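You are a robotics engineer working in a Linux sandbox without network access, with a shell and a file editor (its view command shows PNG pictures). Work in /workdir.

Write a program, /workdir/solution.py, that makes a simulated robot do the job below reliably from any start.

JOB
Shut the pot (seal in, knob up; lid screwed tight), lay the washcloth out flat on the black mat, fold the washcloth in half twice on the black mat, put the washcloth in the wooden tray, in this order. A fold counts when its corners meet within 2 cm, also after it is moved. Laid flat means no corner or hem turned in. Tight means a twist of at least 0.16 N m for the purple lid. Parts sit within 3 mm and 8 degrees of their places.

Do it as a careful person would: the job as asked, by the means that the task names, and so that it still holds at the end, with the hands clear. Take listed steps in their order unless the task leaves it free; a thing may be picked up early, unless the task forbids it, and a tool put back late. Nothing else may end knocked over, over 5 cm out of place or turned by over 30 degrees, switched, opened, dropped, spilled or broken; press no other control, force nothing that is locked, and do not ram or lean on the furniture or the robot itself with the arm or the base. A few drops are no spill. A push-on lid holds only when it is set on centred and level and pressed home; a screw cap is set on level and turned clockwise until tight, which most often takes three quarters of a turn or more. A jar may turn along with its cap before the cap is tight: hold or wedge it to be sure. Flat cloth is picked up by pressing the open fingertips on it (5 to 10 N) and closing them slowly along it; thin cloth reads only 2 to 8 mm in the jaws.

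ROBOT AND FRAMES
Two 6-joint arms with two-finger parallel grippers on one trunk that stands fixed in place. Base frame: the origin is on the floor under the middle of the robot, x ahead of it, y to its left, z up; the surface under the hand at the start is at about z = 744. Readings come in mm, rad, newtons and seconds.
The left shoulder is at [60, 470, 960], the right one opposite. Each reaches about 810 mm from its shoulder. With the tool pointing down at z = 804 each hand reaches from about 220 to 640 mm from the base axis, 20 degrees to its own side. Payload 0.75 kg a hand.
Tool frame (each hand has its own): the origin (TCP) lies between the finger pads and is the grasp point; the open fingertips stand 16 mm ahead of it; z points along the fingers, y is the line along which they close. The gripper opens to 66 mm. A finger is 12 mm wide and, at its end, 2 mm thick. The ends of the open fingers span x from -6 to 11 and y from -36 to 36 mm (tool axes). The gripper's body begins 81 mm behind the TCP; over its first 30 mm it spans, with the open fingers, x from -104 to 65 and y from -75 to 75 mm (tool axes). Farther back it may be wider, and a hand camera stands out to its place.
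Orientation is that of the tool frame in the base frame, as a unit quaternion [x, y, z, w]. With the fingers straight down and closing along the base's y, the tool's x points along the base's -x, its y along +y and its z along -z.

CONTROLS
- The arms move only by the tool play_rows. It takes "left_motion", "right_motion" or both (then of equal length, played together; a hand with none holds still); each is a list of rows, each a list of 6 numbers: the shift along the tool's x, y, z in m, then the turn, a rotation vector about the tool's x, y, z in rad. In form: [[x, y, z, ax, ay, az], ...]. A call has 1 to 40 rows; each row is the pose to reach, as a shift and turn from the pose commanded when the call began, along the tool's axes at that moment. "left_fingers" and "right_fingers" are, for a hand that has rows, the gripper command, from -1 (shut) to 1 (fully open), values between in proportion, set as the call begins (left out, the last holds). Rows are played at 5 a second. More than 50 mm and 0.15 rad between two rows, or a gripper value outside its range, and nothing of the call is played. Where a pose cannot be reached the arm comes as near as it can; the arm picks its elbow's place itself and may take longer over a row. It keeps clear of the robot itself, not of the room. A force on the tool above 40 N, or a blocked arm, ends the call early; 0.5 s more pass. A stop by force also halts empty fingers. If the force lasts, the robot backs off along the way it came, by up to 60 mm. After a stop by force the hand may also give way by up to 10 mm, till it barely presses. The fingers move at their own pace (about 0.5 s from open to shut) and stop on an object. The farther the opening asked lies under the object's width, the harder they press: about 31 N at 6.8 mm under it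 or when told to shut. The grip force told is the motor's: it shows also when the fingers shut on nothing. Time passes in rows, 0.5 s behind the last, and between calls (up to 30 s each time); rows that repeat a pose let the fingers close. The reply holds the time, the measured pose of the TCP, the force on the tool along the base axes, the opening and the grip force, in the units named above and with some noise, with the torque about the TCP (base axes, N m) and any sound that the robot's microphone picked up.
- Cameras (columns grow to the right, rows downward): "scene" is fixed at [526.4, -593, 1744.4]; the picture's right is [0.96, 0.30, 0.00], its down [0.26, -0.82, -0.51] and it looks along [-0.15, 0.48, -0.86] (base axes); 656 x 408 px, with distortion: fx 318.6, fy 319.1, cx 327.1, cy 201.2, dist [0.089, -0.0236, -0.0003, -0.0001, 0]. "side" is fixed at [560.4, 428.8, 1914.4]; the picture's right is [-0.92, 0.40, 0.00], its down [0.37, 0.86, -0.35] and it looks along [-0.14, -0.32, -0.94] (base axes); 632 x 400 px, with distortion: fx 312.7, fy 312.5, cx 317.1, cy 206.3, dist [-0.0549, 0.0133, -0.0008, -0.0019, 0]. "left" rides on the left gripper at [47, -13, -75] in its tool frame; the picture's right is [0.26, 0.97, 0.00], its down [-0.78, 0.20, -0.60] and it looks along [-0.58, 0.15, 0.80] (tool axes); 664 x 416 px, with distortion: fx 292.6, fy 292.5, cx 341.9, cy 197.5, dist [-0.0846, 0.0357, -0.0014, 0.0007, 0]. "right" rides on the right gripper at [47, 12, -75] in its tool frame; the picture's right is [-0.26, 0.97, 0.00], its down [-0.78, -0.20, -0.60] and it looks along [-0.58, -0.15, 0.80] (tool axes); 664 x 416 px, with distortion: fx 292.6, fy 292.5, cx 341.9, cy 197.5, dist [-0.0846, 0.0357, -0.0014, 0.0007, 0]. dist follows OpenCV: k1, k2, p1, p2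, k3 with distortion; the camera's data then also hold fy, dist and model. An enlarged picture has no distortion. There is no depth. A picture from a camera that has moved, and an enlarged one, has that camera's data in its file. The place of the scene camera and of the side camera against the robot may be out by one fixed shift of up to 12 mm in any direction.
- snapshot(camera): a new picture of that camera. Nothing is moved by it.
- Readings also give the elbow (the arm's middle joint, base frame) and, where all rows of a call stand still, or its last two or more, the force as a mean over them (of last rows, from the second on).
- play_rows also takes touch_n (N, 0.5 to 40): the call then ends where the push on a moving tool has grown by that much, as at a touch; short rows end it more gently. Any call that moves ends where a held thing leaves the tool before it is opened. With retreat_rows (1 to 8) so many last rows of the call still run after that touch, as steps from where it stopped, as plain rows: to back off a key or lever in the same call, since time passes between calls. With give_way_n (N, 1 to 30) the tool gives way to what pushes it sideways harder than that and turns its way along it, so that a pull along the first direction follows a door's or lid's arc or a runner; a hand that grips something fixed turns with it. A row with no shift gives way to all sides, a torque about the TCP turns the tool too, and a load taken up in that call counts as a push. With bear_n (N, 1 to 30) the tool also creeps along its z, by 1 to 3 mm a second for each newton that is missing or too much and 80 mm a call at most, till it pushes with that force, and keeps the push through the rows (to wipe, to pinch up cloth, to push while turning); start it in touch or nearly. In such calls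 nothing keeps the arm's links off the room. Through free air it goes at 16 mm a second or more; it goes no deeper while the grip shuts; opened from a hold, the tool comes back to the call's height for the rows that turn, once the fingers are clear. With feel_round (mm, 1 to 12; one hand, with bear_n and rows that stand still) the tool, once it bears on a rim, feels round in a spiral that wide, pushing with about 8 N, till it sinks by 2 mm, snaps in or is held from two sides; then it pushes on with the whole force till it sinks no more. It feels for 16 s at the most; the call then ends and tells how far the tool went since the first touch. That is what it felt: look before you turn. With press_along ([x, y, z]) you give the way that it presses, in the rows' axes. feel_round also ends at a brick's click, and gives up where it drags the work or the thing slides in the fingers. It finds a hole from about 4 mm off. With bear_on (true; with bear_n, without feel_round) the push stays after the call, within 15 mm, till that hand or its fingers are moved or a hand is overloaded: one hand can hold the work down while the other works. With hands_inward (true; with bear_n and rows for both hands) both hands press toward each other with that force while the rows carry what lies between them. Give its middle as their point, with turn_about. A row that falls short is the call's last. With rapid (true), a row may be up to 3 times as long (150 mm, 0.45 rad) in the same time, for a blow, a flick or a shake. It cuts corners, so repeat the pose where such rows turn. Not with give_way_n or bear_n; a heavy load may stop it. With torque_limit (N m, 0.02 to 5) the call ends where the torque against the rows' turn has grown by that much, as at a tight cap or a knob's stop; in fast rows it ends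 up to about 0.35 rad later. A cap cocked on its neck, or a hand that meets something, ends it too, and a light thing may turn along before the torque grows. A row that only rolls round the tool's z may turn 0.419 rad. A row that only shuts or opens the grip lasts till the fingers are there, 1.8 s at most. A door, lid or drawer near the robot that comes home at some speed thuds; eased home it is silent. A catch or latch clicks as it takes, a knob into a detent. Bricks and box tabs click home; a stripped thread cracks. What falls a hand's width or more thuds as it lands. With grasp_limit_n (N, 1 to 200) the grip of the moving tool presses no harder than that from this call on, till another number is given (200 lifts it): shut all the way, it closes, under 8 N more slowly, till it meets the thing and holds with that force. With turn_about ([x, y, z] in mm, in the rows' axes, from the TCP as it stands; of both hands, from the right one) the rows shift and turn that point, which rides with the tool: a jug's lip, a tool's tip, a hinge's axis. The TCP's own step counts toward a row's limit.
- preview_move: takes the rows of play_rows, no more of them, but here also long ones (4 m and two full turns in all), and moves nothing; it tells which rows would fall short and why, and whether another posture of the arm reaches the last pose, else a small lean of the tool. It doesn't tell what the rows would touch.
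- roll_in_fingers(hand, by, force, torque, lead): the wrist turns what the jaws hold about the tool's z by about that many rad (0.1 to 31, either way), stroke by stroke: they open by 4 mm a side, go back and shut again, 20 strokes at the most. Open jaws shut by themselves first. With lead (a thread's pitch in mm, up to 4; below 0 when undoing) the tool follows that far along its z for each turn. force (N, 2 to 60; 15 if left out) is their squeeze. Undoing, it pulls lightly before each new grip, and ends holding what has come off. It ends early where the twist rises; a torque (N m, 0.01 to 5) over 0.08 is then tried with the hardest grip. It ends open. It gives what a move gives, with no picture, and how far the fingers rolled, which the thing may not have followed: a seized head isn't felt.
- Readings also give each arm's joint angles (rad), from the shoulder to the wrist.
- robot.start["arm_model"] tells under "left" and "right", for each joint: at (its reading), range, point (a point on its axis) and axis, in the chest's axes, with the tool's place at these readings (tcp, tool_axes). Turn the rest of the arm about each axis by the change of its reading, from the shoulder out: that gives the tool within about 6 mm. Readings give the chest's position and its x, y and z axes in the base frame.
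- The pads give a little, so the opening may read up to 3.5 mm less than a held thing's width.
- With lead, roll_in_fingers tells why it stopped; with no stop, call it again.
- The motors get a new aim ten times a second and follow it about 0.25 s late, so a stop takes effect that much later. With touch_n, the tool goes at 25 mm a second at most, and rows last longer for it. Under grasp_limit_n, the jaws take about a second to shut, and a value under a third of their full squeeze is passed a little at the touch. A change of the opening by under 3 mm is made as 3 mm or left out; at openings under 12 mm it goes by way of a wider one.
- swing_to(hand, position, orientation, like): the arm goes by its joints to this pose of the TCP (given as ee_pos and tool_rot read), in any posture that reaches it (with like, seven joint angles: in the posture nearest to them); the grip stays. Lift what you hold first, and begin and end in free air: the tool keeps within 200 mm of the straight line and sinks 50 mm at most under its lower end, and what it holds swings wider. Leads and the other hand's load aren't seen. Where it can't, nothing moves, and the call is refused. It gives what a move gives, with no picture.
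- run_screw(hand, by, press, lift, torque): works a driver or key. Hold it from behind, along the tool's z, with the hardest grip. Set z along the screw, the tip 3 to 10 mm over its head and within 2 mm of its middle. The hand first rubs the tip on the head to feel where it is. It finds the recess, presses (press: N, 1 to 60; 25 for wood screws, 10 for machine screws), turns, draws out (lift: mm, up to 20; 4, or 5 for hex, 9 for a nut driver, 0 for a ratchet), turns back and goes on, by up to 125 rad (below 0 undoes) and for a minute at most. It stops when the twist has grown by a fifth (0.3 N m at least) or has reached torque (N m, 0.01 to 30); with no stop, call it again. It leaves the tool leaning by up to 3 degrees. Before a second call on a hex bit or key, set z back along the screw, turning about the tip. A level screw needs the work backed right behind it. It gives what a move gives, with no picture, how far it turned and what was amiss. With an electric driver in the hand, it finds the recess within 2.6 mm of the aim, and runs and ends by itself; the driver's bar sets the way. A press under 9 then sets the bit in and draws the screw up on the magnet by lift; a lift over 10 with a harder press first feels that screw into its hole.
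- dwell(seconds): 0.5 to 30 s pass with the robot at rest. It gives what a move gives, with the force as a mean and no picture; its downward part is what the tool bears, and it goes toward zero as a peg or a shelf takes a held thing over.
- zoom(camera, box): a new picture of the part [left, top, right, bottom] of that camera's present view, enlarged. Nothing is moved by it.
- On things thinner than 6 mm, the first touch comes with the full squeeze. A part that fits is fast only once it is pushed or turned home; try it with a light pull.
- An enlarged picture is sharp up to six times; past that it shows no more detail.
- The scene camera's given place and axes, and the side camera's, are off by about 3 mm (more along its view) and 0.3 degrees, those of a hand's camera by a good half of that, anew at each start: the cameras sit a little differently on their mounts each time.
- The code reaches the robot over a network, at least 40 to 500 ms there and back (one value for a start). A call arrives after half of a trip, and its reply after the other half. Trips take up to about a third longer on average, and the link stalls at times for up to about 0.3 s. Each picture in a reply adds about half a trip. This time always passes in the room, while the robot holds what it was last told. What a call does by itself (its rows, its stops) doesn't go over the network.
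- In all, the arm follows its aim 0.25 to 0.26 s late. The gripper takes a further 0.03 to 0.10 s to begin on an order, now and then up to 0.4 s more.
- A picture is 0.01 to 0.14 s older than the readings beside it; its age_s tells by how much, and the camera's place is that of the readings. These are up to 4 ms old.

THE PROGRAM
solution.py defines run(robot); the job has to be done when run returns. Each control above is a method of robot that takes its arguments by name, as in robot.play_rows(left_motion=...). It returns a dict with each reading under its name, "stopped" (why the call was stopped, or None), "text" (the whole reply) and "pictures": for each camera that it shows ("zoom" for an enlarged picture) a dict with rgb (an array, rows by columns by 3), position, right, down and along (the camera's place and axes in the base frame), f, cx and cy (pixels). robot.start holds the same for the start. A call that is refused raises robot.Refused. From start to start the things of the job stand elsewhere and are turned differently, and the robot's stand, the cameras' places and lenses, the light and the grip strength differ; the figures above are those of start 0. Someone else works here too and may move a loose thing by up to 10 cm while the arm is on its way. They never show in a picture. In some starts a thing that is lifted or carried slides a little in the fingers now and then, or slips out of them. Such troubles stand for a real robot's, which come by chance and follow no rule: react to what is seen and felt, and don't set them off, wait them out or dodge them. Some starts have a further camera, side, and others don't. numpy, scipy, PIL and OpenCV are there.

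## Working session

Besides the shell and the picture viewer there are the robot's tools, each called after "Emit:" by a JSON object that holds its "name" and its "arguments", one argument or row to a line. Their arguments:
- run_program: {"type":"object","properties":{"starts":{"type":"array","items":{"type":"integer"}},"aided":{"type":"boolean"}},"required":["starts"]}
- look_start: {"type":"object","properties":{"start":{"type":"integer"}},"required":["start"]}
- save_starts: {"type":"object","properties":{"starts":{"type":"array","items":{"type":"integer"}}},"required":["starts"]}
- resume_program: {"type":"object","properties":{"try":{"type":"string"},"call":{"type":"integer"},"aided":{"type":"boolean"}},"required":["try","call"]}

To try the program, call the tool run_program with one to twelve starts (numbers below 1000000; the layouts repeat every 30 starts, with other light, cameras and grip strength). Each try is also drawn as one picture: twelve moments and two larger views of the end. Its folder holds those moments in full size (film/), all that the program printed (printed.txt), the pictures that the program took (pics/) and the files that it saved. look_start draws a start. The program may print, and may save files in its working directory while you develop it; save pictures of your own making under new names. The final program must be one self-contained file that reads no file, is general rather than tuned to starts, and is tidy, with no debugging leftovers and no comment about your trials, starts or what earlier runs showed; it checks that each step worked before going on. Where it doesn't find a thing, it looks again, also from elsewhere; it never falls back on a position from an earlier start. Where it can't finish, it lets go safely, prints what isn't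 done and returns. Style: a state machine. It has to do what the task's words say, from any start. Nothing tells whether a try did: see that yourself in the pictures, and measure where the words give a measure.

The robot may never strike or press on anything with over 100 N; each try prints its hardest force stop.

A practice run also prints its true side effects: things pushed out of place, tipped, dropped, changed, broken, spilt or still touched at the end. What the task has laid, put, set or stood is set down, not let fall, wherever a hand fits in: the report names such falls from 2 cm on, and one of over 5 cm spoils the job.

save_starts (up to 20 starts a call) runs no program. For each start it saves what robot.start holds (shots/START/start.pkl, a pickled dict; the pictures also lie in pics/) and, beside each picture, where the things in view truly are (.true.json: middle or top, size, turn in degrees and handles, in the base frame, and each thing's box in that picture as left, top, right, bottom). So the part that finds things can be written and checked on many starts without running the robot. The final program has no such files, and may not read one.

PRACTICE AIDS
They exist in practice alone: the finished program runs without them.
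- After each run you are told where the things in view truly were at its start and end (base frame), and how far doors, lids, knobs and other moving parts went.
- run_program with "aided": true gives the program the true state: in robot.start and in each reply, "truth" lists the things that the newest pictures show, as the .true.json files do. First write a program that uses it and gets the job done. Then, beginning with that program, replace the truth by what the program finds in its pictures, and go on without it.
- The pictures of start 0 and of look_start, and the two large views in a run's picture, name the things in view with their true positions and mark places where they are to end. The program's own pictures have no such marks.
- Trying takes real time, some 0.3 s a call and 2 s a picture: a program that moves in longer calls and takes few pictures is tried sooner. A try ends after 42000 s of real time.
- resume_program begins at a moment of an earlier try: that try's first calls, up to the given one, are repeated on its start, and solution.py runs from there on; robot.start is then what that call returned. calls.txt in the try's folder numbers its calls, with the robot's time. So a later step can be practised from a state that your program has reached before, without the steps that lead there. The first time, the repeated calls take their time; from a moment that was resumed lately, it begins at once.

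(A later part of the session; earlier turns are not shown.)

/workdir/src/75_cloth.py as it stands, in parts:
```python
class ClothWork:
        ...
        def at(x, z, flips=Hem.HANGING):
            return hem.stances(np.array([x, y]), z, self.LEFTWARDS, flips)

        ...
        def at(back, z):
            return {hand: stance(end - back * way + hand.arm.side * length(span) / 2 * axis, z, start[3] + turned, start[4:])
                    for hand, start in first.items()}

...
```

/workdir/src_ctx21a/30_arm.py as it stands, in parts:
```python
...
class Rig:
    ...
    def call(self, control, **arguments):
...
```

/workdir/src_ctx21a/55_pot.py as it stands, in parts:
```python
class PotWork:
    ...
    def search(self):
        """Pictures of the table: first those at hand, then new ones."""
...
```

View /workdir/viz/a.png

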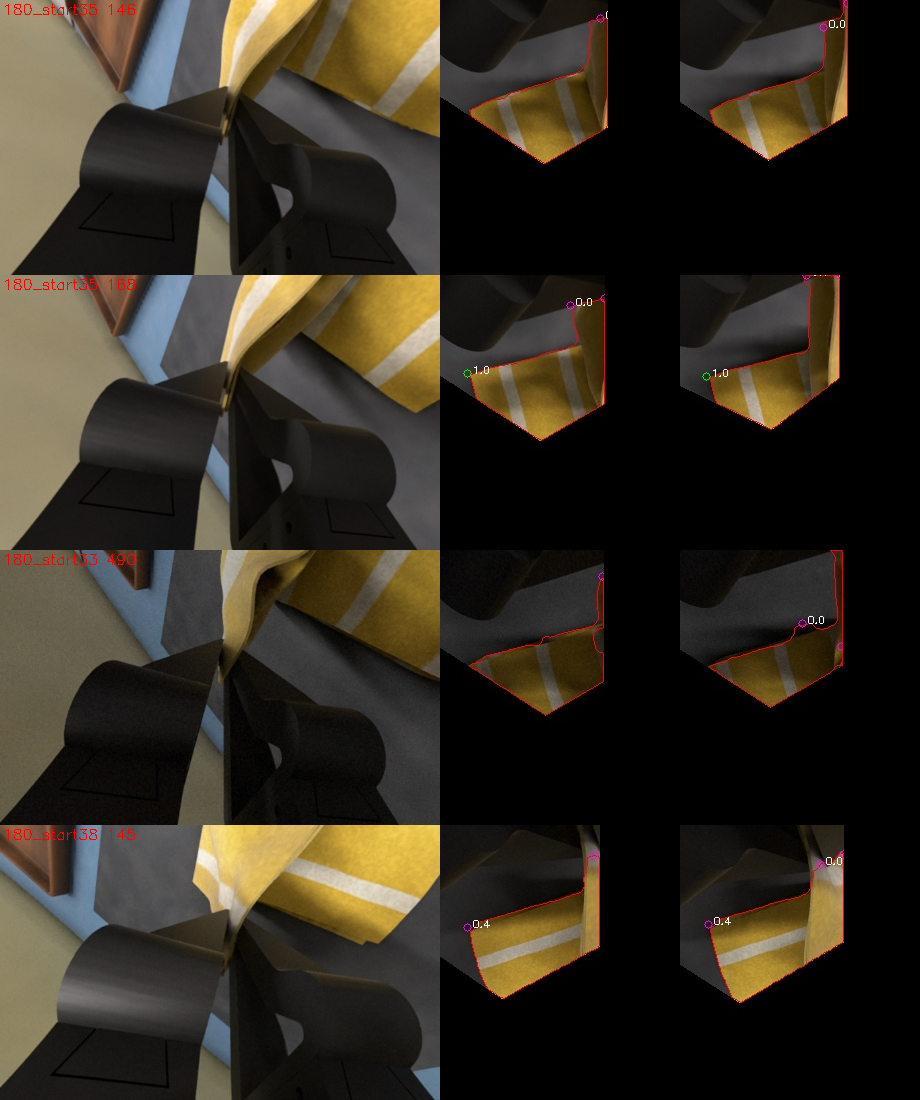

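```bash
cd /workdir && for r in 48 53 38; do echo $r; awk '/STATE stow/{f=1} /STATE find/{f=0} f&&/(close look|landed|  shut|REL clamped|REL in tray|carried)/' runs/180_start$r/log.txt | sed -E 's/^\[([0-9]+) [0-9]+s\] +/\1 /; s/err.*//; s/xy.*//; s/(carried right [0-9.]+).*/\1/' | sed 's/  */ /g' | tr '\n' '|' | sed 's/|\([0-9]* close\)/\n\1/g'; echo; done; python3 - <<'E'
import cv2,glob,numpy as np,re
rows=[]
for r,a in (('180_start48',207),('180_start48',495),('180_start53',306),('180_start38',171)):
    fs=[f for f in sorted(glob.glob(f'runs/{r}/d*.jpg')) if a<int(re.search(r'/d(\d+)',f)[1])<a+28]
    ims=[cv2.imread(f) for f in fs]; ims=[cv2.resize(i,(int(i.shape[1]*230/i.shape[0]),230)) for i in ims]
    im=np.hstack(ims); cv2.putText(im,r+' %d'%a,(2,14),0,.5,(0,0,255)); rows.append(im)
w=max(r.shape[1] for r in rows); cv2.imwrite('viz/a.png',np.vstack([np.pad(r,((0,0),(0,w-r.shape[1]),(0,0))) for r in rows]))
E
```

```text
48
214 close look right [408.8 -76. ] [ 0.3 -1.4] |216 landed right [408.1 -73. 2.8] off [ 1.8 1.9 -0. ] yaw 13.2 lean [-2.4 10. ] roll 9.54 [-11.9 -14.8 18.7]|217 shut right 4.5 moved [ 1.5 7.4 -0.1] roll 9.92 [-5.1 -7.9 13.6]|219 REL clamped BR [443,77,1] TR-BR [-6,2,1] BL [447,72,13] TL-BL [-5,8,-11] BL-BR [4,-5,12] ALL 16.4 |220 carried right 4.2|222 carried right 4.2|224 carried right 4.2|225 REL in tray BR [495,-252,3] TR-BR [-5,4,1] BL [492,-256,15] TL-BL [2,9,-10] BL-BR [-3,-4,12] ALL 13.7 
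502 close look right [412.2 -91.7] [-0.1 0.4] |504 landed right [410.5 -87.1 2.8] off [0.6 1.6 0.1] yaw 19.54 lean [-3.4 9.7] roll 9.59 [ -7. -11.4 13.6]|505 shut right 1.4 moved [2.2 5.4 0.6] roll 9.84 [-2.9 -6.2 11.1]|507 REL clamped BR [440,56,11] TR-BR [-5,14,-7] BL [461,38,9] TL-BL [-23,20,4] BL-BR [21,-18,-2] ALL 41.5 |508 carried right 1.1|510 carried right 1.4|512 carried right 1.4|513 REL in tray BR [494,-226,11] TR-BR [-1,11,1] BL [534,-298,3] TL-BL [-42,72,12] BL-BR [40,-72,-8] ALL 93.0 |
53
313 close look right [411.2 -66.8] [ 1.8 -7.3] |315 landed right [411.9 -69.8 2.8] off [2.6 3.7 2. ] yaw 13.63 lean [-2.4 10. ] roll 9.72 [-12. -15.8 20.2]|316 shut right 8.6 moved [ 3.4 12.2 3.1] roll 10.51 [-3.8 -7.1 16.2]|318 REL clamped BR [452,77,8] TR-BR [-17,8,-7] BL [436,76,15] TL-BL [-3,7,-1] BL-BR [-16,-1,7] ALL 20.8 |319 carried right 3.5|321 carried right 3.5|323 carried right 3.5|324 REL in tray BR [493,-253,9] TR-BR [-14,13,-6] BL [481,-255,14] TL-BL [-3,14,0] BL-BR [-12,-2,5] ALL 20.0 |
38
178 close look right [418.2 -86. ] [-0. 0.2] |180 landed right [417. -81.5 2.8] off [2.1 1.7 0.9] yaw 15.35 lean [-2.7 9.9] roll 9.41 [-10.5 -13.7 17.3]|181 shut right 6.3 moved [1.6 8.9 2.9] roll 9.98 [-5.3 -8.5 14.7]|183 REL clamped BR [454,64,1] TR-BR [-8,6,2] BL [456,68,4] TL-BL [-2,1,-2] BL-BR [2,4,3] ALL 10.2 |184 carried right 3.3|186 carried right 3.3|188 carried right 3.6|189 REL in tray BR [507,-313,3] TR-BR [-4,5,1] BL [510,-310,6] TL-BL [0,0,-1] BL-BR [3,3,3] ALL 7.5 |
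```

View /workdir/viz/a.png

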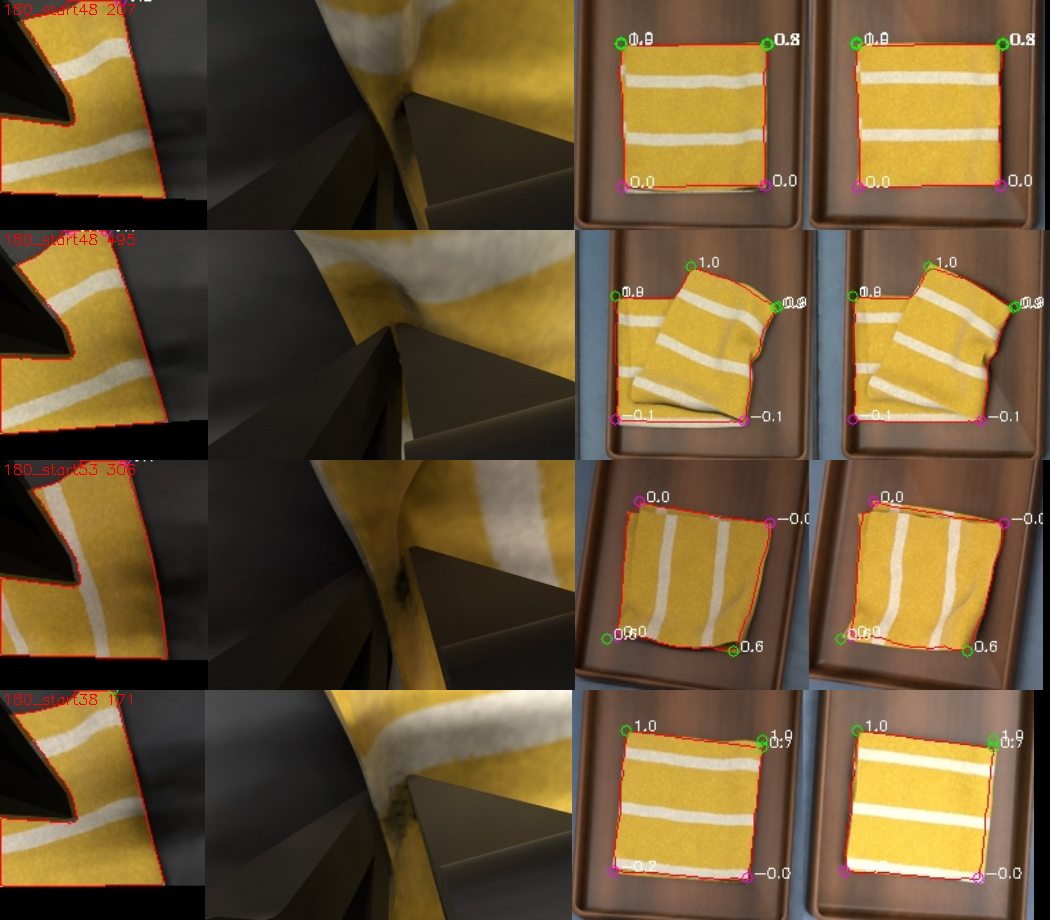

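```bash
cd /workdir && cat > tools/at.py <<'E'
# at.py RUN:call[:kind[:count]] ... : last dumps before that call -> viz/a.png
import cv2,glob,numpy as np,re,sys,os
H=int(os.environ.get('H',230)); W=int(os.environ.get('WW',1300)); tiles=[]
for a in sys.argv[1:]:
    r,n,*k=a.split(':'); r=r.replace('_','_start') if 'start' not in r else r
    fs=[f for f in sorted(glob.glob(f'/workdir/runs/{r}/d*{k[0] if k else ""}*.jpg')) if int(re.search(r'/d(\d+)',f)[1])<=int(n)][-int(k[1] if len(k)>1 else 1):]
    for f in fs:
        i=cv2.imread(f); i=cv2.resize(i,(int(i.shape[1]*H/i.shape[0]),H))[:,:W]; cv2.putText(i,r.replace('start','')+' '+f.split('/')[-1][:-4],(2,12),0,.42,(0,0,255)); tiles.append(i)
rows=[[]]
for t in tiles:
    if sum(x.shape[1] for x in rows[-1])+t.shape[1]>W: rows.append([])
    rows[-1].append(t)
rows=[np.hstack(r) for r in rows if r]; w=max(r.shape[1] for r in rows)
cv2.imwrite('/workdir/viz/a.png',np.vstack([np.pad(r,((0,0),(0,w-r.shape[1]),(0,0))) for r in rows]))
E
H=200 python3 tools/at.py 180_35:183:view 180_40:295:view 180_40:491:view 180_53:306:view 180_33:126:trouble 180_33:263:trouble 180_40:401:trouble 180_53:104:trouble 180_33:62:trouble 180_40:346:trouble 180_40:73:trouble
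for a in 33:126 33:263 40:401 53:104 33:62 40:346; do r=${a%:*}; n=${a#*:}; echo "== $a"; grep -B14 "^\[$n .*TROUBLE" runs/180_start$r/log.txt | grep -E "stopped|carried|shut|view area|close look" | tail -5 | cut -c1-200; done
```

```text
== 33:126
[124 254s]   carried left 0.9 [710.5 129.1 320.8] off [-24.5 -10.9   0.8] yaw -84.27 tilt 72.36
[124 254s]   carried right 0.5 [ 714.3 -125.2  318.8] off [-20.7  14.8  -1.2] yaw 90.0 tilt 70.22
[126 260s]   carried left 0.5 [423.5 135.1  11.7] off [ 5.4 -4.9  3.7] yaw -127.7 tilt 1.12
[126 260s]   carried right 0.2 [ 430.7 -136.7   16.4] off [12.6  3.3  8.4] yaw 118.75 tilt 2.52
[126 260s] TROUBLE lay the cloth slipped or the hand was stopped
== 33:263
[256 522s]   close look left [441.1 -17.7] [ 1.4 -0.5] err [ 1.3 -2.5]
[259 528s]   shut left 0.5 moved [6.3 0.3 1.3] roll 3.85 [-3.1  3.   8.6]
[263 543s]   carried left 0.2 [718.2 140.9 331. ] off [-16.8   0.9  11. ] yaw -90.0 tilt 73.18
[263 543s]   carried right 1.3 [ 723.  -136.7  325.8] off [-12.    3.3   5.8] yaw -90.0 tilt 70.79
[263 543s] TROUBLE lay the cloth slipped or the hand was stopped
== 40:401
[401 658s]    stopped: stopped in row 25 (left hand): the held thing left the tool; the commanded pose is now the measured one
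[401 658s]    told: {'stopped in row 25 (left hand)': 'the held thing left the tool; the commanded pose is now the measured one'}
[401 658s]   carried right 1.3 [ 374.3 -146.2    7.5] off [12.2 -6.2 -0.5] yaw 133.58 tilt 0.74
[401 658s]   carried left 0.0 [372.5 146.8   7.4] off [10.4  6.8 -0.6] yaw -127.95 tilt 0.53
[401 658s] TROUBLE lay the cloth slipped or the hand was stopped
== 53:104
[104 212s]    stopped: stopped in row 11 (right hand): the held thing left the tool; the commanded pose is now the measured one
[104 212s]    told: {'stopped in row 11 (right hand)': 'the held thing left the tool; the commanded pose is now the measured one'}
[104 212s]   carried left 1.2 [600.2 187.9 313.9] off [-110.8    0.7   -6.1] yaw 90.0 tilt 32.69
[104 212s]   carried right 0.0 [604.1 -98.4 318.8] off [-106.9   -5.6   -1.2] yaw 84.27 tilt 47.51
[104 212s] TROUBLE lay the cloth slipped or the hand was stopped
== 33:62
[54 109s]   carried left 2.5 [671.  148.   23.8] off [1.  0.5 3.8] yaw 4.48 tilt 37.89
[54 109s]   carried right 1.8 [ 667.3 -139.9   18.6] off [-2.7  2.8 -1.4] yaw 125.88 tilt 35.61
[60 117s] view area 0.32 [([571, 14], 93, 0.9, [48, 48]), ([596, 160], 94, 0.7, [72, 60])]
[62 122s] view area 0.09 []
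[62 122s]   close look left [595.8 160.2] [ -2.2 -14.7] err [-13.7  25.2]
== 40:346
[339 542s]   carried left 2.5 [308.6 138.1 280.6] off [-7.2 -4.8  0.6] yaw 9.09 tilt 0.48
[339 542s]   carried right 2.5 [ 307.1 -133.1  281. ] off [-8.7  8.   1. ] yaw 103.68 tilt 1.4
[340 546s]   carried left 2.5 [649.7 131.6  22. ] off [ -6.2 -11.3   2. ] yaw 9.09 tilt 34.16
[340 546s]   carried right 2.5 [ 651.8 -134.2   25.3] off [-4.   6.9  5.3] yaw 103.68 tilt 32.87
[346 553s] view area 0.34 [([562, -162], 92, 0.8, [48, 222]), ([600, 81], 110, 0.6, [48, 30]), ([696, 126], 83, 0.6, [66, 138])]
```

View /workdir/viz/a.png

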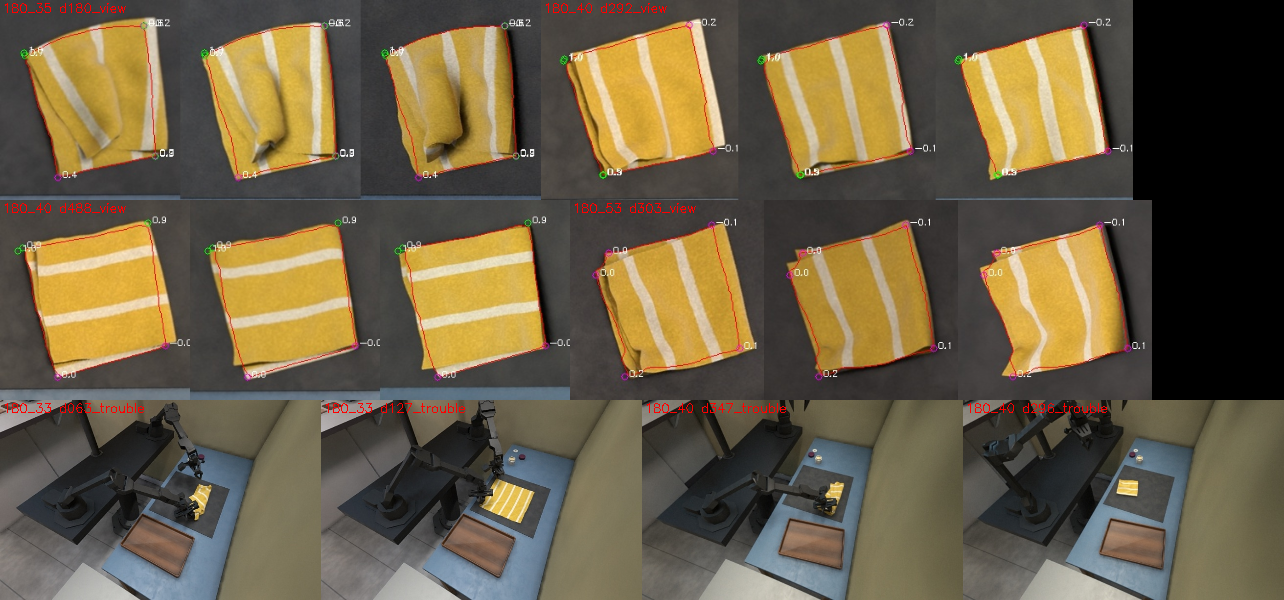

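```bash
cd /workdir; cat src/75_cloth.py
```

```text
class ClothWork:
    """Spreads, folds and stows the cloth."""

    LEFTWARDS = np.pi / 2
    NEARER, RIGHTWARDS = np.array([-1.0, 0.0]), np.array([0.0, -1.0])
    # The upper half is laid a little beyond the lower: that lifts the fold, so that a finger gets under it.
    OVERLAP = np.array([10.5, -1.0])
    # How far apart the corners of a fold may lie.
    FOLD_TOLERANCE = 19.0

    def __init__(self, rig, mat, pot):
        self.rig, self.mat, self.pot = rig, mat, pot
        self.hands = Hands(rig)
        self.left, self.right = self.hands.both
        self.lead, self.helper = self.hands.both
        self.view = self.sheet = self.hem = self.tail = self.tail_place = self.tray = None
        self.hanging, self.misses = 0.0, 0
        self.tried = []

    def see(self, cameras, centre, half, z=CLOTH_Z):
        """The cloth round centre, as these cameras show it from where they are."""
        plan = Plan(centre, half, 1.0 if np.max(half) < 160 else 1.5)
        box = at_height(plan.xy[::10, ::10].reshape(-1, 2), z)
        view = ClothView(plan, [self.rig.look_at(camera, box) for camera in cameras], z)
        log_cloth(self.rig)  # DEV
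        return view

    def watch(self, hands, centre, half, z=CLOTH_Z):
        """The cloth round centre, seen from above by these hands and by the scene camera."""
        arms = [hand.arm for hand in hands]
        self.rig.move({arm: [lifted(arm, 860), halfway(arm, lifted(arm, 860), watch_pose(arm, centre)),
                             watch_pose(arm, centre)] for arm in arms},
                      speed=200, rest=2, openings={arm: FULL_OPENING for arm in arms})
        view = self.see([arm.name for arm in arms] + ["scene"], centre, half, z)
        if not view.found:
            raise Trouble("the cloth is not where it was")
        return view

    def locate(self):
        """Where the cloth lies, roughly."""
        park(self.rig)
        scene = self.rig.look("scene")
        self.mat = find_mat(scene) or self.mat
        plan = Plan(self.mat.place([30, 0]), [280, 620], 3)
        view = ClothView(plan, [scene])
        for arm, side in ((self.rig.left, 380), (self.rig.right, -380), (self.rig.left, 0)):
            if not view.found:
                self.rig.move({arm: watch_pose(arm, self.mat.place([0, side]))}, speed=200, rest=2)
                view = ClothView(plan, [self.rig.look(arm.name)])
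        if not view.found:
            raise Trouble("the cloth was not found")
        return view.middle

    def look(self, centre=None, half=260):
        centre = self.locate() if centre is None else centre
        hands = [hand for hand in self.hands.both if hand.arm.side * centre[1] > -200]
        self.view = self.watch(hands, centre, half)
        self.sheet = Sheet(self.view)

    def floor(self, spot):
        """The height of what the cloth lies on at this spot, over the mat's."""
        if self.tray is not None and (np.abs(self.tray.local(spot.place)) < TRAY_HALF).all():
            return TRAY_FLOOR_Z - MAT_Z
        on_mat = any(self.mat.holds(spot.place + depth * spot.inward, -3) for depth in (-8, Hand.SCOOP_DEPTH))
        return 0.0 if on_mat else TABLE_Z - MAT_Z

    def look_closely(self, spots, plan, z=CLOTH_Z):
        """Brings each hand over its spot, as plan(hand, spot) tells; returns the spots as they show from there."""
        self.hands.hover({hand: plan(hand, spot) for hand, spot in spots.items()})
        seen = {}
        for hand, spot in spots.items():
            view = self.see([hand.arm.name], spot.place + 20 * spot.inward, 80, z)
            seen[hand] = spot.seen_in(view) if view.found else None
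            if seen[hand] is None:
                raise Trouble("from close by the cloth does not look as it did")
            log("  close look", hand.arm.name, spot.place, seen[hand].place - spot.place, "err", corner_error(self.rig, seen[hand].place))  # DEV
        return seen

    def take(self, spots, plan, z=CLOTH_Z):
        """Pinches each hand's spot as plan(hand, spot) tells, after a close look; returns the spots as seen then."""
        spots, empty = dict(spots), list(spots)
        for self.misses in range(3):
            spots.update(self.look_closely({hand: spots[hand] for hand in empty}, plan, z))
            self.hands.pinch({hand: plan(hand, spots[hand]) for hand in empty})
            empty = [hand for hand in empty if not hand.holds]
            if not empty:
                self.misses = 0
                return spots
            self.hands.release(empty)
        self.misses = 0
        raise Trouble("the fingers closed on nothing")

    def take_tip(self, hand, corner, way):
        """Scoops a corner by as little as will hold, since a deep scoop may double its tip over."""
        def plan(hand, corner):
            depth = Hand.FULL_DEPTH if self.misses else Hand.TIP_DEPTH
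            return hand.plan_scoop(corner.tip, self.floor(corner), (way,), depth)

        return self.take({hand: corner}, plan)[hand]

    def edges(self):
        """Places to pick the cloth up by. Best is a hem beside a corner: it then hangs with one corner lowest."""
        view, choices = self.view, []
        for corner in view.true_corners:
            for way, run in zip((1, -1), corner.hems):
                if run >= 54:
                    distance = min(run - 12, 78)
                    choices.append((400 + 50 * corner.score + distance, Edge(corner.view, corner.index + way * distance // 2)))
        for index in range(0, len(view.outline), 8):
            beside = view.along(index, np.arange(-24, 25, 4))
            if view.clear[index] and all(length(corner.place - beside[6]) > 50 for corner in view.corners):
                choices.append((length(beside[6] - view.middle) - 12 * fit_line(beside)[2], Edge(view, index)))
        return [edge for _, edge in sorted(choices, key=lambda choice: -choice[0])
                if length(edge.place - self.pot[:2]) > 75 and all(length(edge.place - p) > 25 for p in self.tried[-3:])]

    def pick_up(self):
        """Takes the cloth by an edge, with the hand that leans least for it, and lifts it clear."""
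        def plan(hand, edge):
            return hand.plan_scoop(edge, self.floor(edge), depth=Hand.FULL_DEPTH)

        for edge in self.edges():
            pinches = {hand: plan(hand, edge) for hand in self.hands.both}
            leans = {hand: length(pinch.stance[4:]) for hand, pinch in pinches.items() if pinch is not None}
            if leans:
                break
        else:
            raise Trouble("the cloth is out of reach")
        self.tried.append(edge.place)
        self.lead, self.helper = self.hands.both[::1 if min(leans, key=leans.get) is self.left else -1]
        park(self.rig, [self.helper.arm])
        self.take({self.lead: edge}, plan)
        self.hands.carry([self.hands.raised([self.lead], 60),
                          {self.lead: stance(self.view.middle, 400, self.lead.stance[3])}], 180)

    def trail(self):
        """Lets the cloth hang and drags it over the mat, so that its lowest corner trails flat before the other hand.

        Returns whether it hung long enough to be stretched between that corner and the hand."""
        hand, eye, side = self.lead, self.helper.arm, self.lead.arm.side
        x, y = self.mat.centre
        place = np.array([x - 110, y / 2 + side * 60])
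        self.hands.carry([{hand: stance(place, 450, hand.arm.azimuth(place))}], 180)
        self.rig.move({eye: aim_pose(eye, eye.shoulder + [230, side * 40, -10], hand.place - 260 * UP)}, speed=200, rest=2)
        self.hanging = hanging = hanging_length(self.rig.look(eye.name), hand.place)
        log("HANG", hand.arm.name, self.hanging, hang_truth(self.rig, hand.place))  # DEV
        if hanging < 120:
            raise Trouble("the cloth does not hang from the hand")
        park(self.rig, [eye])
        self.tail_place = np.array([np.clip(x - 140, 350, 420), np.clip(-side * 60, y - 110, y + 110)])
        way = heading(side * np.arcsin(min((170 + side * (y - self.tail_place[1])) / 360, 0.7)))

        def dragged(distance, z):
            return {hand: stance(self.tail_place + distance * way, z, hand.stance[3])}

        self.hands.carry([dragged(-130, hanging + 30)], 180, rest=3)
        self.hands.carry([dragged(10, hanging - 45), dragged(hanging - 50, 90), dragged(hanging - 10, 20)])
        return hanging > 285

    def stretch(self):
        """Takes the trailing corner too and drags the cloth sideways on, so that a neighbouring corner trails."""
        head, hands = self.lead.place[:2], self.hands
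        view = self.watch([self.helper], 0.8 * self.tail_place + 0.2 * head, 190)
        ends = [corner for corner in view.true_corners + view.corners + [SheetCorner(view, unit(self.tail_place - head))]
                if length(corner.place - head) > np.linalg.norm(view.outline - head, axis=1).max() - 20]
        if not ends:
            raise Trouble("no corner trails")
        self.tail = self.take_tip(self.helper, ends[0], self.lead.arm.side)
        span = self.left.stance[:2] - self.right.stance[:2]
        width, turned = max(length(span), self.hanging - 20), self.LEFTWARDS - bearing(span)
        yaws = {self.lead: self.lead.stance[3] + turned, self.helper: self.helper.stance[3]}
        x, y = np.clip(self.mat.centre[0] - 220, 265, 330), self.mat.centre[1] - 5

        def dragged(distance, z):
            return {hand: stance([x + distance, y + hand.arm.side * width / 2], z, yaw) for hand, yaw in yaws.items()}

        hands.carry([hands.raised(yaws, 180), dragged(0, 280)], rest=4)
        hands.carry([dragged(120, 185), dragged(300, 70), dragged(340, 20)])
        hands.release([self.lead])

    def take_neighbour(self):
        """Takes the corner that now trails; the stripes tell which hem joins it to the one that is held."""
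        held, side = self.helper.place[:2], self.lead.arm.side
        view = self.watch([self.lead], held + [-170, side * 150], 200)
        corners = [corner for corner in view.true_corners + view.corners + [SheetCorner(view, self.NEARER)]
                   if 190 < length(corner.place - held) < 310 and (corner.legs @ unit(held - corner.place)).max() > 0.75]
        if not corners:
            raise Trouble("no second corner trails")
        corner = min(corners, key=lambda corner: corner.place[0] - 60 * corner.score + 20 * isinstance(corner, SheetCorner))
        corner = self.take_tip(self.lead, corner, -side)
        leg = corner.leg_along(held - corner.place)
        tail_leg = self.tail.striped if leg == corner.striped else 1 - self.tail.striped
        self.hem = Hem({self.lead: corner, self.helper: self.tail},
                       {self.lead: corner.legs[leg], self.helper: self.tail.legs[tail_leg]})

    def take_hem(self, likeliest):
        """Takes the hem of a nearly open cloth that is likeliest to mend it, or else the opposite one.

        Returns False if none is within reach."""
        def way(hand, corner):
            return corner.leg_along(hand.arm.side * (b.place - a.place))

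        def plan(hand, corner):
            spot = corner.beside(way(hand, corner))
            turn_of_hand = -np.sign(across(hand.arm.side * (b.place - a.place)) @ corner.inward)
            return hand.plan_scoop(spot, self.floor(spot), (turn_of_hand,), Hand.SCOOP_DEPTH + 3 * self.misses)

        def cost(pair):
            a, b = pair
            return nearness * (a.place[0] + b.place[0]) + 0.02 * (b.place[1] - a.place[1]) + sum(c.score < 0.45 for c in pair) * 3

        sheet = self.sheet
        square = sheet.measures(CLOTH_SIDE, CLOTH_SIDE, 25, 20, 25)
        far_hem_fine = square and max(sheet.bluntness[sheet.far_left], sheet.bluntness[sheet.far_right]) < TURNED_TIP
        nearness = 0.02 if far_hem_fine == likeliest else -0.02
        corners = sheet.corners if square else self.view.true_corners
        pairs = [(a, b) for a in corners for b in corners
                 if 235 < length(a.place - b.place) < CLOTH_SIDE + 20 and a.place[1] > b.place[1] - 80]
        for a, b in sorted(pairs, key=cost):
            if plan(self.left, a) is not None and plan(self.right, b) is not None:
                taken = self.take({self.left: a, self.right: b}, plan)
                self.hem = Hem(taken, {hand: corner.legs[way(hand, corner)] for hand, corner in taken.items()})
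                return True
        return False

    @property
    def flat_place(self):
        """Where the middle of the open cloth is to lie: on the mat, and within both hands' reach."""
        return np.maximum(self.mat.centre - 45, [470, 0])

    def lay(self):
        """Lets the cloth hang by its hem and draws it flat over the mat, towards the robot."""
        hem, (x, y) = self.hem, self.flat_place
        near = x - CLOTH_SIDE / 2 + Hand.SCOOP_DEPTH
        far = min(near + 370, 735)

        def at(x, z, flips=Hem.HANGING):
            return hem.stances(np.array([x, y]), z, self.LEFTWARDS, flips)

        self.hands.carry([self.hands.raised(self.hands.both, 120), at(x, 310), at(far, 320)], rest=5)
        show_hands(self.rig, "hem", 200)  # DEV
        self.hands.carry([at(far - 10, 280), at(far - 80, 235), at(near + 50, 55, hem.trailing()),
                          at(near, 8, hem.trailing())], 130)
        self.hands.lay_corners(self.hands.both, self.NEARER, 5)
        self.look(self.flat_place, 210)

    def smooth(self, corner, other):
        """Strokes the hem out to this corner, while the second hand holds it down near the other one."""
        hand, holder = self.hands.both[::1 if corner.place[1] > other.place[1] else -1]
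        outward = unit(corner.place - other.place)
        inward = across(outward) * np.sign(across(outward) @ corner.inward)
        self.hands.stroke({hand: hand.plan_stroke(corner.place + 8 * inward - 65 * outward, 1.5, 77 * outward, 3.0),
                           holder: holder.plan_stroke(other.place + 25 * inward + 45 * outward, 1.5, -0.1 * outward, 9.0)})

    def groom(self):
        """Strokes a spread cloth flat: unrolls tips that are turned in, smooths the hems and draws out their slack."""
        sheet, hands = self.sheet, self.hands
        for corners in ((sheet.far_left, sheet.far_right), (sheet.near_left, sheet.near_right)):
            unrolled = {hand: hand.plan_stroke(corner.place + 17 * corner.inward, 3.0, 22 * corner.inward, 4.0)
                        for hand, corner in zip(hands.both, corners) if sheet.bluntness[corner] > TURNED_TIP}
            if unrolled:
                hands.stroke(unrolled)
            slack = CLOTH_SIDE - length(corners[0].place - corners[1].place)
            for corner, other in (corners, corners[::-1]):
                if sheet.bluntness[corner] > RAISED_TIP or slack > (6 if corner.place[0] < sheet.middle[0] else 16):
                    self.smooth(corner, other)
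        tugs = {}
        for hand, near, far in ((self.left, sheet.near_left, sheet.far_left), (self.right, sheet.near_right, sheet.far_right)):
            slack, way = CLOTH_SIDE - length(near.place - far.place), unit(near.place - far.place)
            if slack > 10:
                tugs[hand] = hand.plan_stroke(near.place + 16 * near.inward - 5 * way, 1.5, (slack + 4) * way, 3.0)
        if tugs:
            hands.stroke(tugs)
        self.look(self.flat_place, 210)

    @property
    def lies_spread(self):
        """Whether the cloth lies open on the mat, square to the robot and within both hands' reach."""
        return (self.sheet.measures(CLOTH_SIDE, CLOTH_SIDE, 36, 15, 20) and self.sheet.share > 0.9
                and abs(self.sheet.turn) < 0.3 and self.lies_on_mat and length(self.sheet.middle - self.flat_place) < 75)

    def lies_flat(self, groomed):
        """Whether no corner or hem is turned in. Tips that still stand up after grooming are creased, and stay so."""
        sheet = self.sheet
        share, slack, bluntness = (0.955, 18, TURNED_TIP) if groomed else (0.97, 11, RAISED_TIP)
        return (self.lies_spread and sheet.share > share and sheet.sides.min() > CLOTH_SIDE - slack
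                and max(sheet.bluntness.values()) < bluntness)

    @property
    def lies_on_mat(self):
        return all(self.mat.holds(place, -3) for place in self.sheet.places)

    @property
    def lies_halved(self):
        sheet = self.sheet
        return (sheet.measures(CLOTH_SIDE / 2, CLOTH_SIDE, 13, 10, 12) and abs(sheet.turn) < 0.3
                and max(sheet.bluntness[sheet.far_left], sheet.bluntness[sheet.far_right]) < TURNED_TIP)

    @property
    def lies_quartered(self):
        """Whether it is a neat square. Where one half falls short of the other, the side with the four hems grows."""
        return self.sheet.measures(CLOTH_SIDE / 2, CLOTH_SIDE / 2, 15, 11, 14) and self.sheet.sides[3] < CLOTH_SIDE / 2 + 7

    def lay_fold(self, end, way):
        """Lifts the ridge that both hands hold, so that the halves hang together, and draws them along way to end."""
        hands, run = self.hands, 195
        span = self.left.stance[:2] - self.right.stance[:2]
        turned = wrap(bearing(way) - np.pi / 2 - bearing(span), np.pi)
        axis, first = heading(bearing(span) + turned), {hand: hand.stance for hand in hands.both}

        def at(back, z):
            return {hand: stance(end - back * way + hand.arm.side * length(span) / 2 * axis, z, start[3] + turned, start[4:])
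                    for hand, start in first.items()}

        hands.carry([hands.raised(first, 60), hands.raised(first, 175), at(run, 175)], 120, rest=4)
        show_hands(self.rig, "hang", 130); rel(self.rig, "hang")  # DEV
        hands.carry([at(run - 10, 135), at(run - 60, 98), at(45, 42), at(0, 14)], 100, rest=2)
        hands.release(hands.both)

    def fold_once(self):
        """Pinches up the middle of both side hems and lays the fold towards the robot."""
        sheet = self.sheet
        rel(self.rig, "flat")  # DEV
        spots = {self.left: Spot.between(sheet.far_left, sheet.near_left),
                 self.right: Spot.between(sheet.near_right, sheet.far_right)}
        self.take({hand: Spot(spot.place + 2.5 * self.NEARER, spot.inward) for hand, spot in spots.items()},
                  lambda hand, spot: hand.plan_ridge(spot, 12, 1.5, 1))
        end = np.array([max(self.mat.centre[0] - 185, 330), self.mat.centre[1] - 55])
        self.lay_fold(end, self.NEARER)
        self.look(end - 60 * self.NEARER, [140, 210])
        rel(self.rig, "fold1")  # DEV
        if fail_once("fold1"): raise Trouble("test")  # DEV
        if not (self.lies_halved and self.lies_on_mat):
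            raise Trouble("the first fold is not neat")

    def stagger(self):
        """Slides the strip's upper layer a little to the right: it will have the longer way round the second fold."""
        sheet, hand = self.sheet, self.right
        along = unit(sheet.far_right.place - sheet.far_left.place)
        place = sheet.far_left.place + 90 * along - 25 * across(along)
        self.hands.stroke({hand: hand.plan_stroke(place, 3.0, 11 * along, 3.0)})
        self.rig.move({hand.arm: hand.arm.pose.shifted(np.array([-60, -140, 40]))})
        rel(self.rig, "staggered")  # DEV

    def take_end(self):
        """Takes the strip's left end by both corners; returns where its open corner lay."""
        far, near, z = self.left, self.right, CLOTH_Z + CLOTH_THICKNESS

        def plan(hand, corner):
            if hand is far:
                return hand.plan_scoop(corner.beside(corner.leg_along(self.NEARER)), 0.0, (1,))
            spot = corner.beside(corner.leg_along(self.RIGHTWARDS), 16 + 6 * self.misses)
            return hand.plan_scoop(spot, 0.0, (1,), 16 + 2 * self.misses, 1.3)

        open_corner = self.look_closely({far: self.sheet.far_left}, plan, z)[far].place
        self.rig.move({far.arm: within_reach(far.arm, far.arm.pose.shifted(np.array([35, 45, 20])))})
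        closed_corner = self.take({near: self.sheet.near_left}, plan, z)[near].place
        span = open_corner - closed_corner
        self.hands.slip_under(far, near, Rectangle(closed_corner, bearing(span)), length(span))
        return Rectangle(open_corner, bearing(span))

    def fold_twice(self):
        """Lets the strip hang by its left end, trails its tail over the mat, and brings that end back on top of it.

        The strip is turned a little on the way, so that the new fold comes to face the tray."""
        hands, far, near = self.hands, self.left, self.right
        rel(self.rig, "start")  # DEV
        self.stagger()
        start = self.take_end()
        rel(self.rig, "pinched")  # DEV
        first = {hand: hand.stance for hand in hands.both}

        def at(end, back, z, lean=0.45, out=0.0):
            """The held end, this far back from where end has its open corner."""
            rises = {far: 0.0, near: np.interp(z, [13, 60, 160], [5, 0, -12])}
            leans = {far: np.array([0.0, -lean]), near: np.array([0.3, 0.45])}
            return {hand: stance(end.place(start.local(held[:2]) + [out, -back]), z + rises[hand],
                                 held[3] + end.yaw - start.yaw, leans[hand] @ end.axes) for hand, held in first.items()}

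        folded = Rectangle(np.maximum(self.mat.centre - 105, [400, -20]), 0.25)
        aim = Rectangle(folded.place([CLOTH_SIDE / 4, CLOTH_SIDE / 4]), folded.yaw)
        hands.carry([at(start, 30, 130)], 130, rest=0)
        for _ in range(3):
            hands.carry([at(aim, -105, 305)], 130, rest=5)
            rel(self.rig, "hang"); show_hands(self.rig, "hang", 130)  # DEV
            hands.carry([at(aim, -95, 272), at(aim, -25, 228), at(aim, 150, 160)], 110, rest=2)
            hands.carry([at(aim, 130, 138), at(aim, 85, 108, out=10)], 100, rest=2)
            rel(self.rig, "tail")  # DEV
            tail = self.find_tail(aim) or aim
            hands.carry([at(tail, 75, 98, out=18)], 80, rest=2)
            dump('own', np.hstack([self.rig.look(n).rgb for n in (LEFT, RIGHT)]))  # DEV
            tail = self.find_tail(tail)
            if fail_once("tail"): tail = None  # DEV
            if tail is not None:
                break
        else:
            raise Trouble("the corners of the strip's tail do not meet")
        tail = Rectangle(tail.place(self.OVERLAP), tail.yaw)
        hands.carry([at(tail, 45, 62), at(tail, 15, 28, 0.65), at(tail, 0, 13, 0.8)], 80, rest=2)
        rel(self.rig, "placed")  # DEV
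        hands.release([near], 20)
        hands.slip_out(far, tail.axes[1])
        self.look(tail.place([-CLOTH_SIDE / 4, -CLOTH_SIDE / 4]), 150)
        rel(self.rig, "fold2"); corner_shots(self, (LEFT, RIGHT), CLOTH_Z + 4)  # DEV
        if fail_once("fold2"): raise Trouble("test")  # DEV
        if not (self.lies_quartered and self.lies_on_mat):
            raise Trouble("the second fold is not neat")

    def find_tail(self, tail):
        """The open corner of the strip's tail, midway between the tips of its two layers; None if they do not meet.

        The left hand sees it from under the end that it holds."""
        view = self.see([LEFT], tail.place([-15, -15]), 110, CLOTH_Z + CLOTH_THICKNESS)
        corners = [corner for corner in view.corners
                   if length(corner.place - tail.centre) < 75 and corner.inward @ unit(-tail.axes.sum(axis=0)) > 0.75]
        if not corners:
            log("TAIL not seen")  # DEV
            return None
        rough = max(corners, key=lambda corner: corner.place @ tail.axes.sum(axis=0))
        hem, edge = (fit_line(view.along(rough.index, way * np.arange(18, reach, 2)))[1] for way, reach in ((1, 44), (-1, 70)))
        yaw = tail.yaw + np.clip(wrap(bearing(across(edge) - 0.5 * hem) - tail.yaw), -0.15, 0.15)
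        near = view.along(rough.index, np.arange(-36, 37, 2))
        outer, inner = (near[np.argmax(near @ heading(yaw + slant))] for slant in (0.3, np.pi / 2 - 0.3))
        log("TAIL off plan", tail.local((outer + inner) / 2), "turn", np.degrees(wrap(np.array([bearing(across(edge)), bearing(-hem)]) - tail.yaw)), "notch", inner - outer, "at", (outer + inner) / 2)  # DEV
        return Rectangle((outer + inner) / 2, yaw) if length(outer - inner) < self.FOLD_TOLERANCE else None

    def find_tray(self):
        pictures = [self.rig.look("scene")]
        if self.right.pinch is None:
            arm = self.rig.right
            self.rig.move({arm: watch_pose(arm, self.mat.place([20, -380]))}, speed=200, rest=2)
            pictures.append(self.rig.look(arm.name))
        return find_tray(pictures, self.mat)

    def follow_tray(self):
        tray = self.find_tray()
        if tray is not None and length(tray.centre - self.tray.centre) > 20:
            self.tray = tray

    def stow(self):
        """Scoops the middle of the second fold and draws the cloth, low, over the rim and into the tray."""
        hand, hands, depth = self.right, self.hands, 17.0
        park(self.rig, [self.rig.left])
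        self.tray = self.find_tray()
        if self.tray is None:
            raise Trouble("the tray was not found")
        spot = self.take({hand: Spot.between(self.sheet.near_right, self.sheet.far_right)},
                         lambda hand, spot: hand.plan_scoop(spot, 0.0, (-1,), depth, 3, margin=8), CLOTH_Z + 3)[hand]
        rel(self.rig, "clamped")  # DEV
        first = hand.stance

        def at(back, z):
            along = np.clip(self.tray.local(first[:2])[0], -45, 45)
            return {hand: stance(self.tray.place([along, back + depth - CLOTH_SIDE / 4 - 4]), z, self.tray.yaw)}

        hands.carry([{hand: first + np.r_[-distance * spot.inward, z, 0, 0, 0]} for distance, z in ((5, 15), (40, 42))], 80)
        self.follow_tray()
        hands.carry([at(205, 66), at(130, 66)], 90)
        self.follow_tray()
        hands.carry([at(90, 56), at(35, 35), at(0, 12)], 90, rest=2)
        rel(self.rig, "in tray")  # DEV
        hands.release([hand], 24)

    def check_stowed(self):
        self.view = self.watch([self.right], self.tray.centre, 190, TRAY_FLOOR_Z + 4)
        self.sheet = Sheet(self.view)
        rel(self.rig, "stowed"); corner_shots(self, (RIGHT,), TRAY_FLOOR_Z + 6)  # DEV
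        self.tray = self.find_tray() or self.tray
        if fail_once("stow"): raise Trouble("test")  # DEV
        if not (np.abs(self.tray.local(self.sheet.places)) < TRAY_HALF + 8).all():
            raise Trouble("the cloth does not lie within the tray")
        if not self.lies_quartered:
            raise Trouble("the folds have come apart")
```

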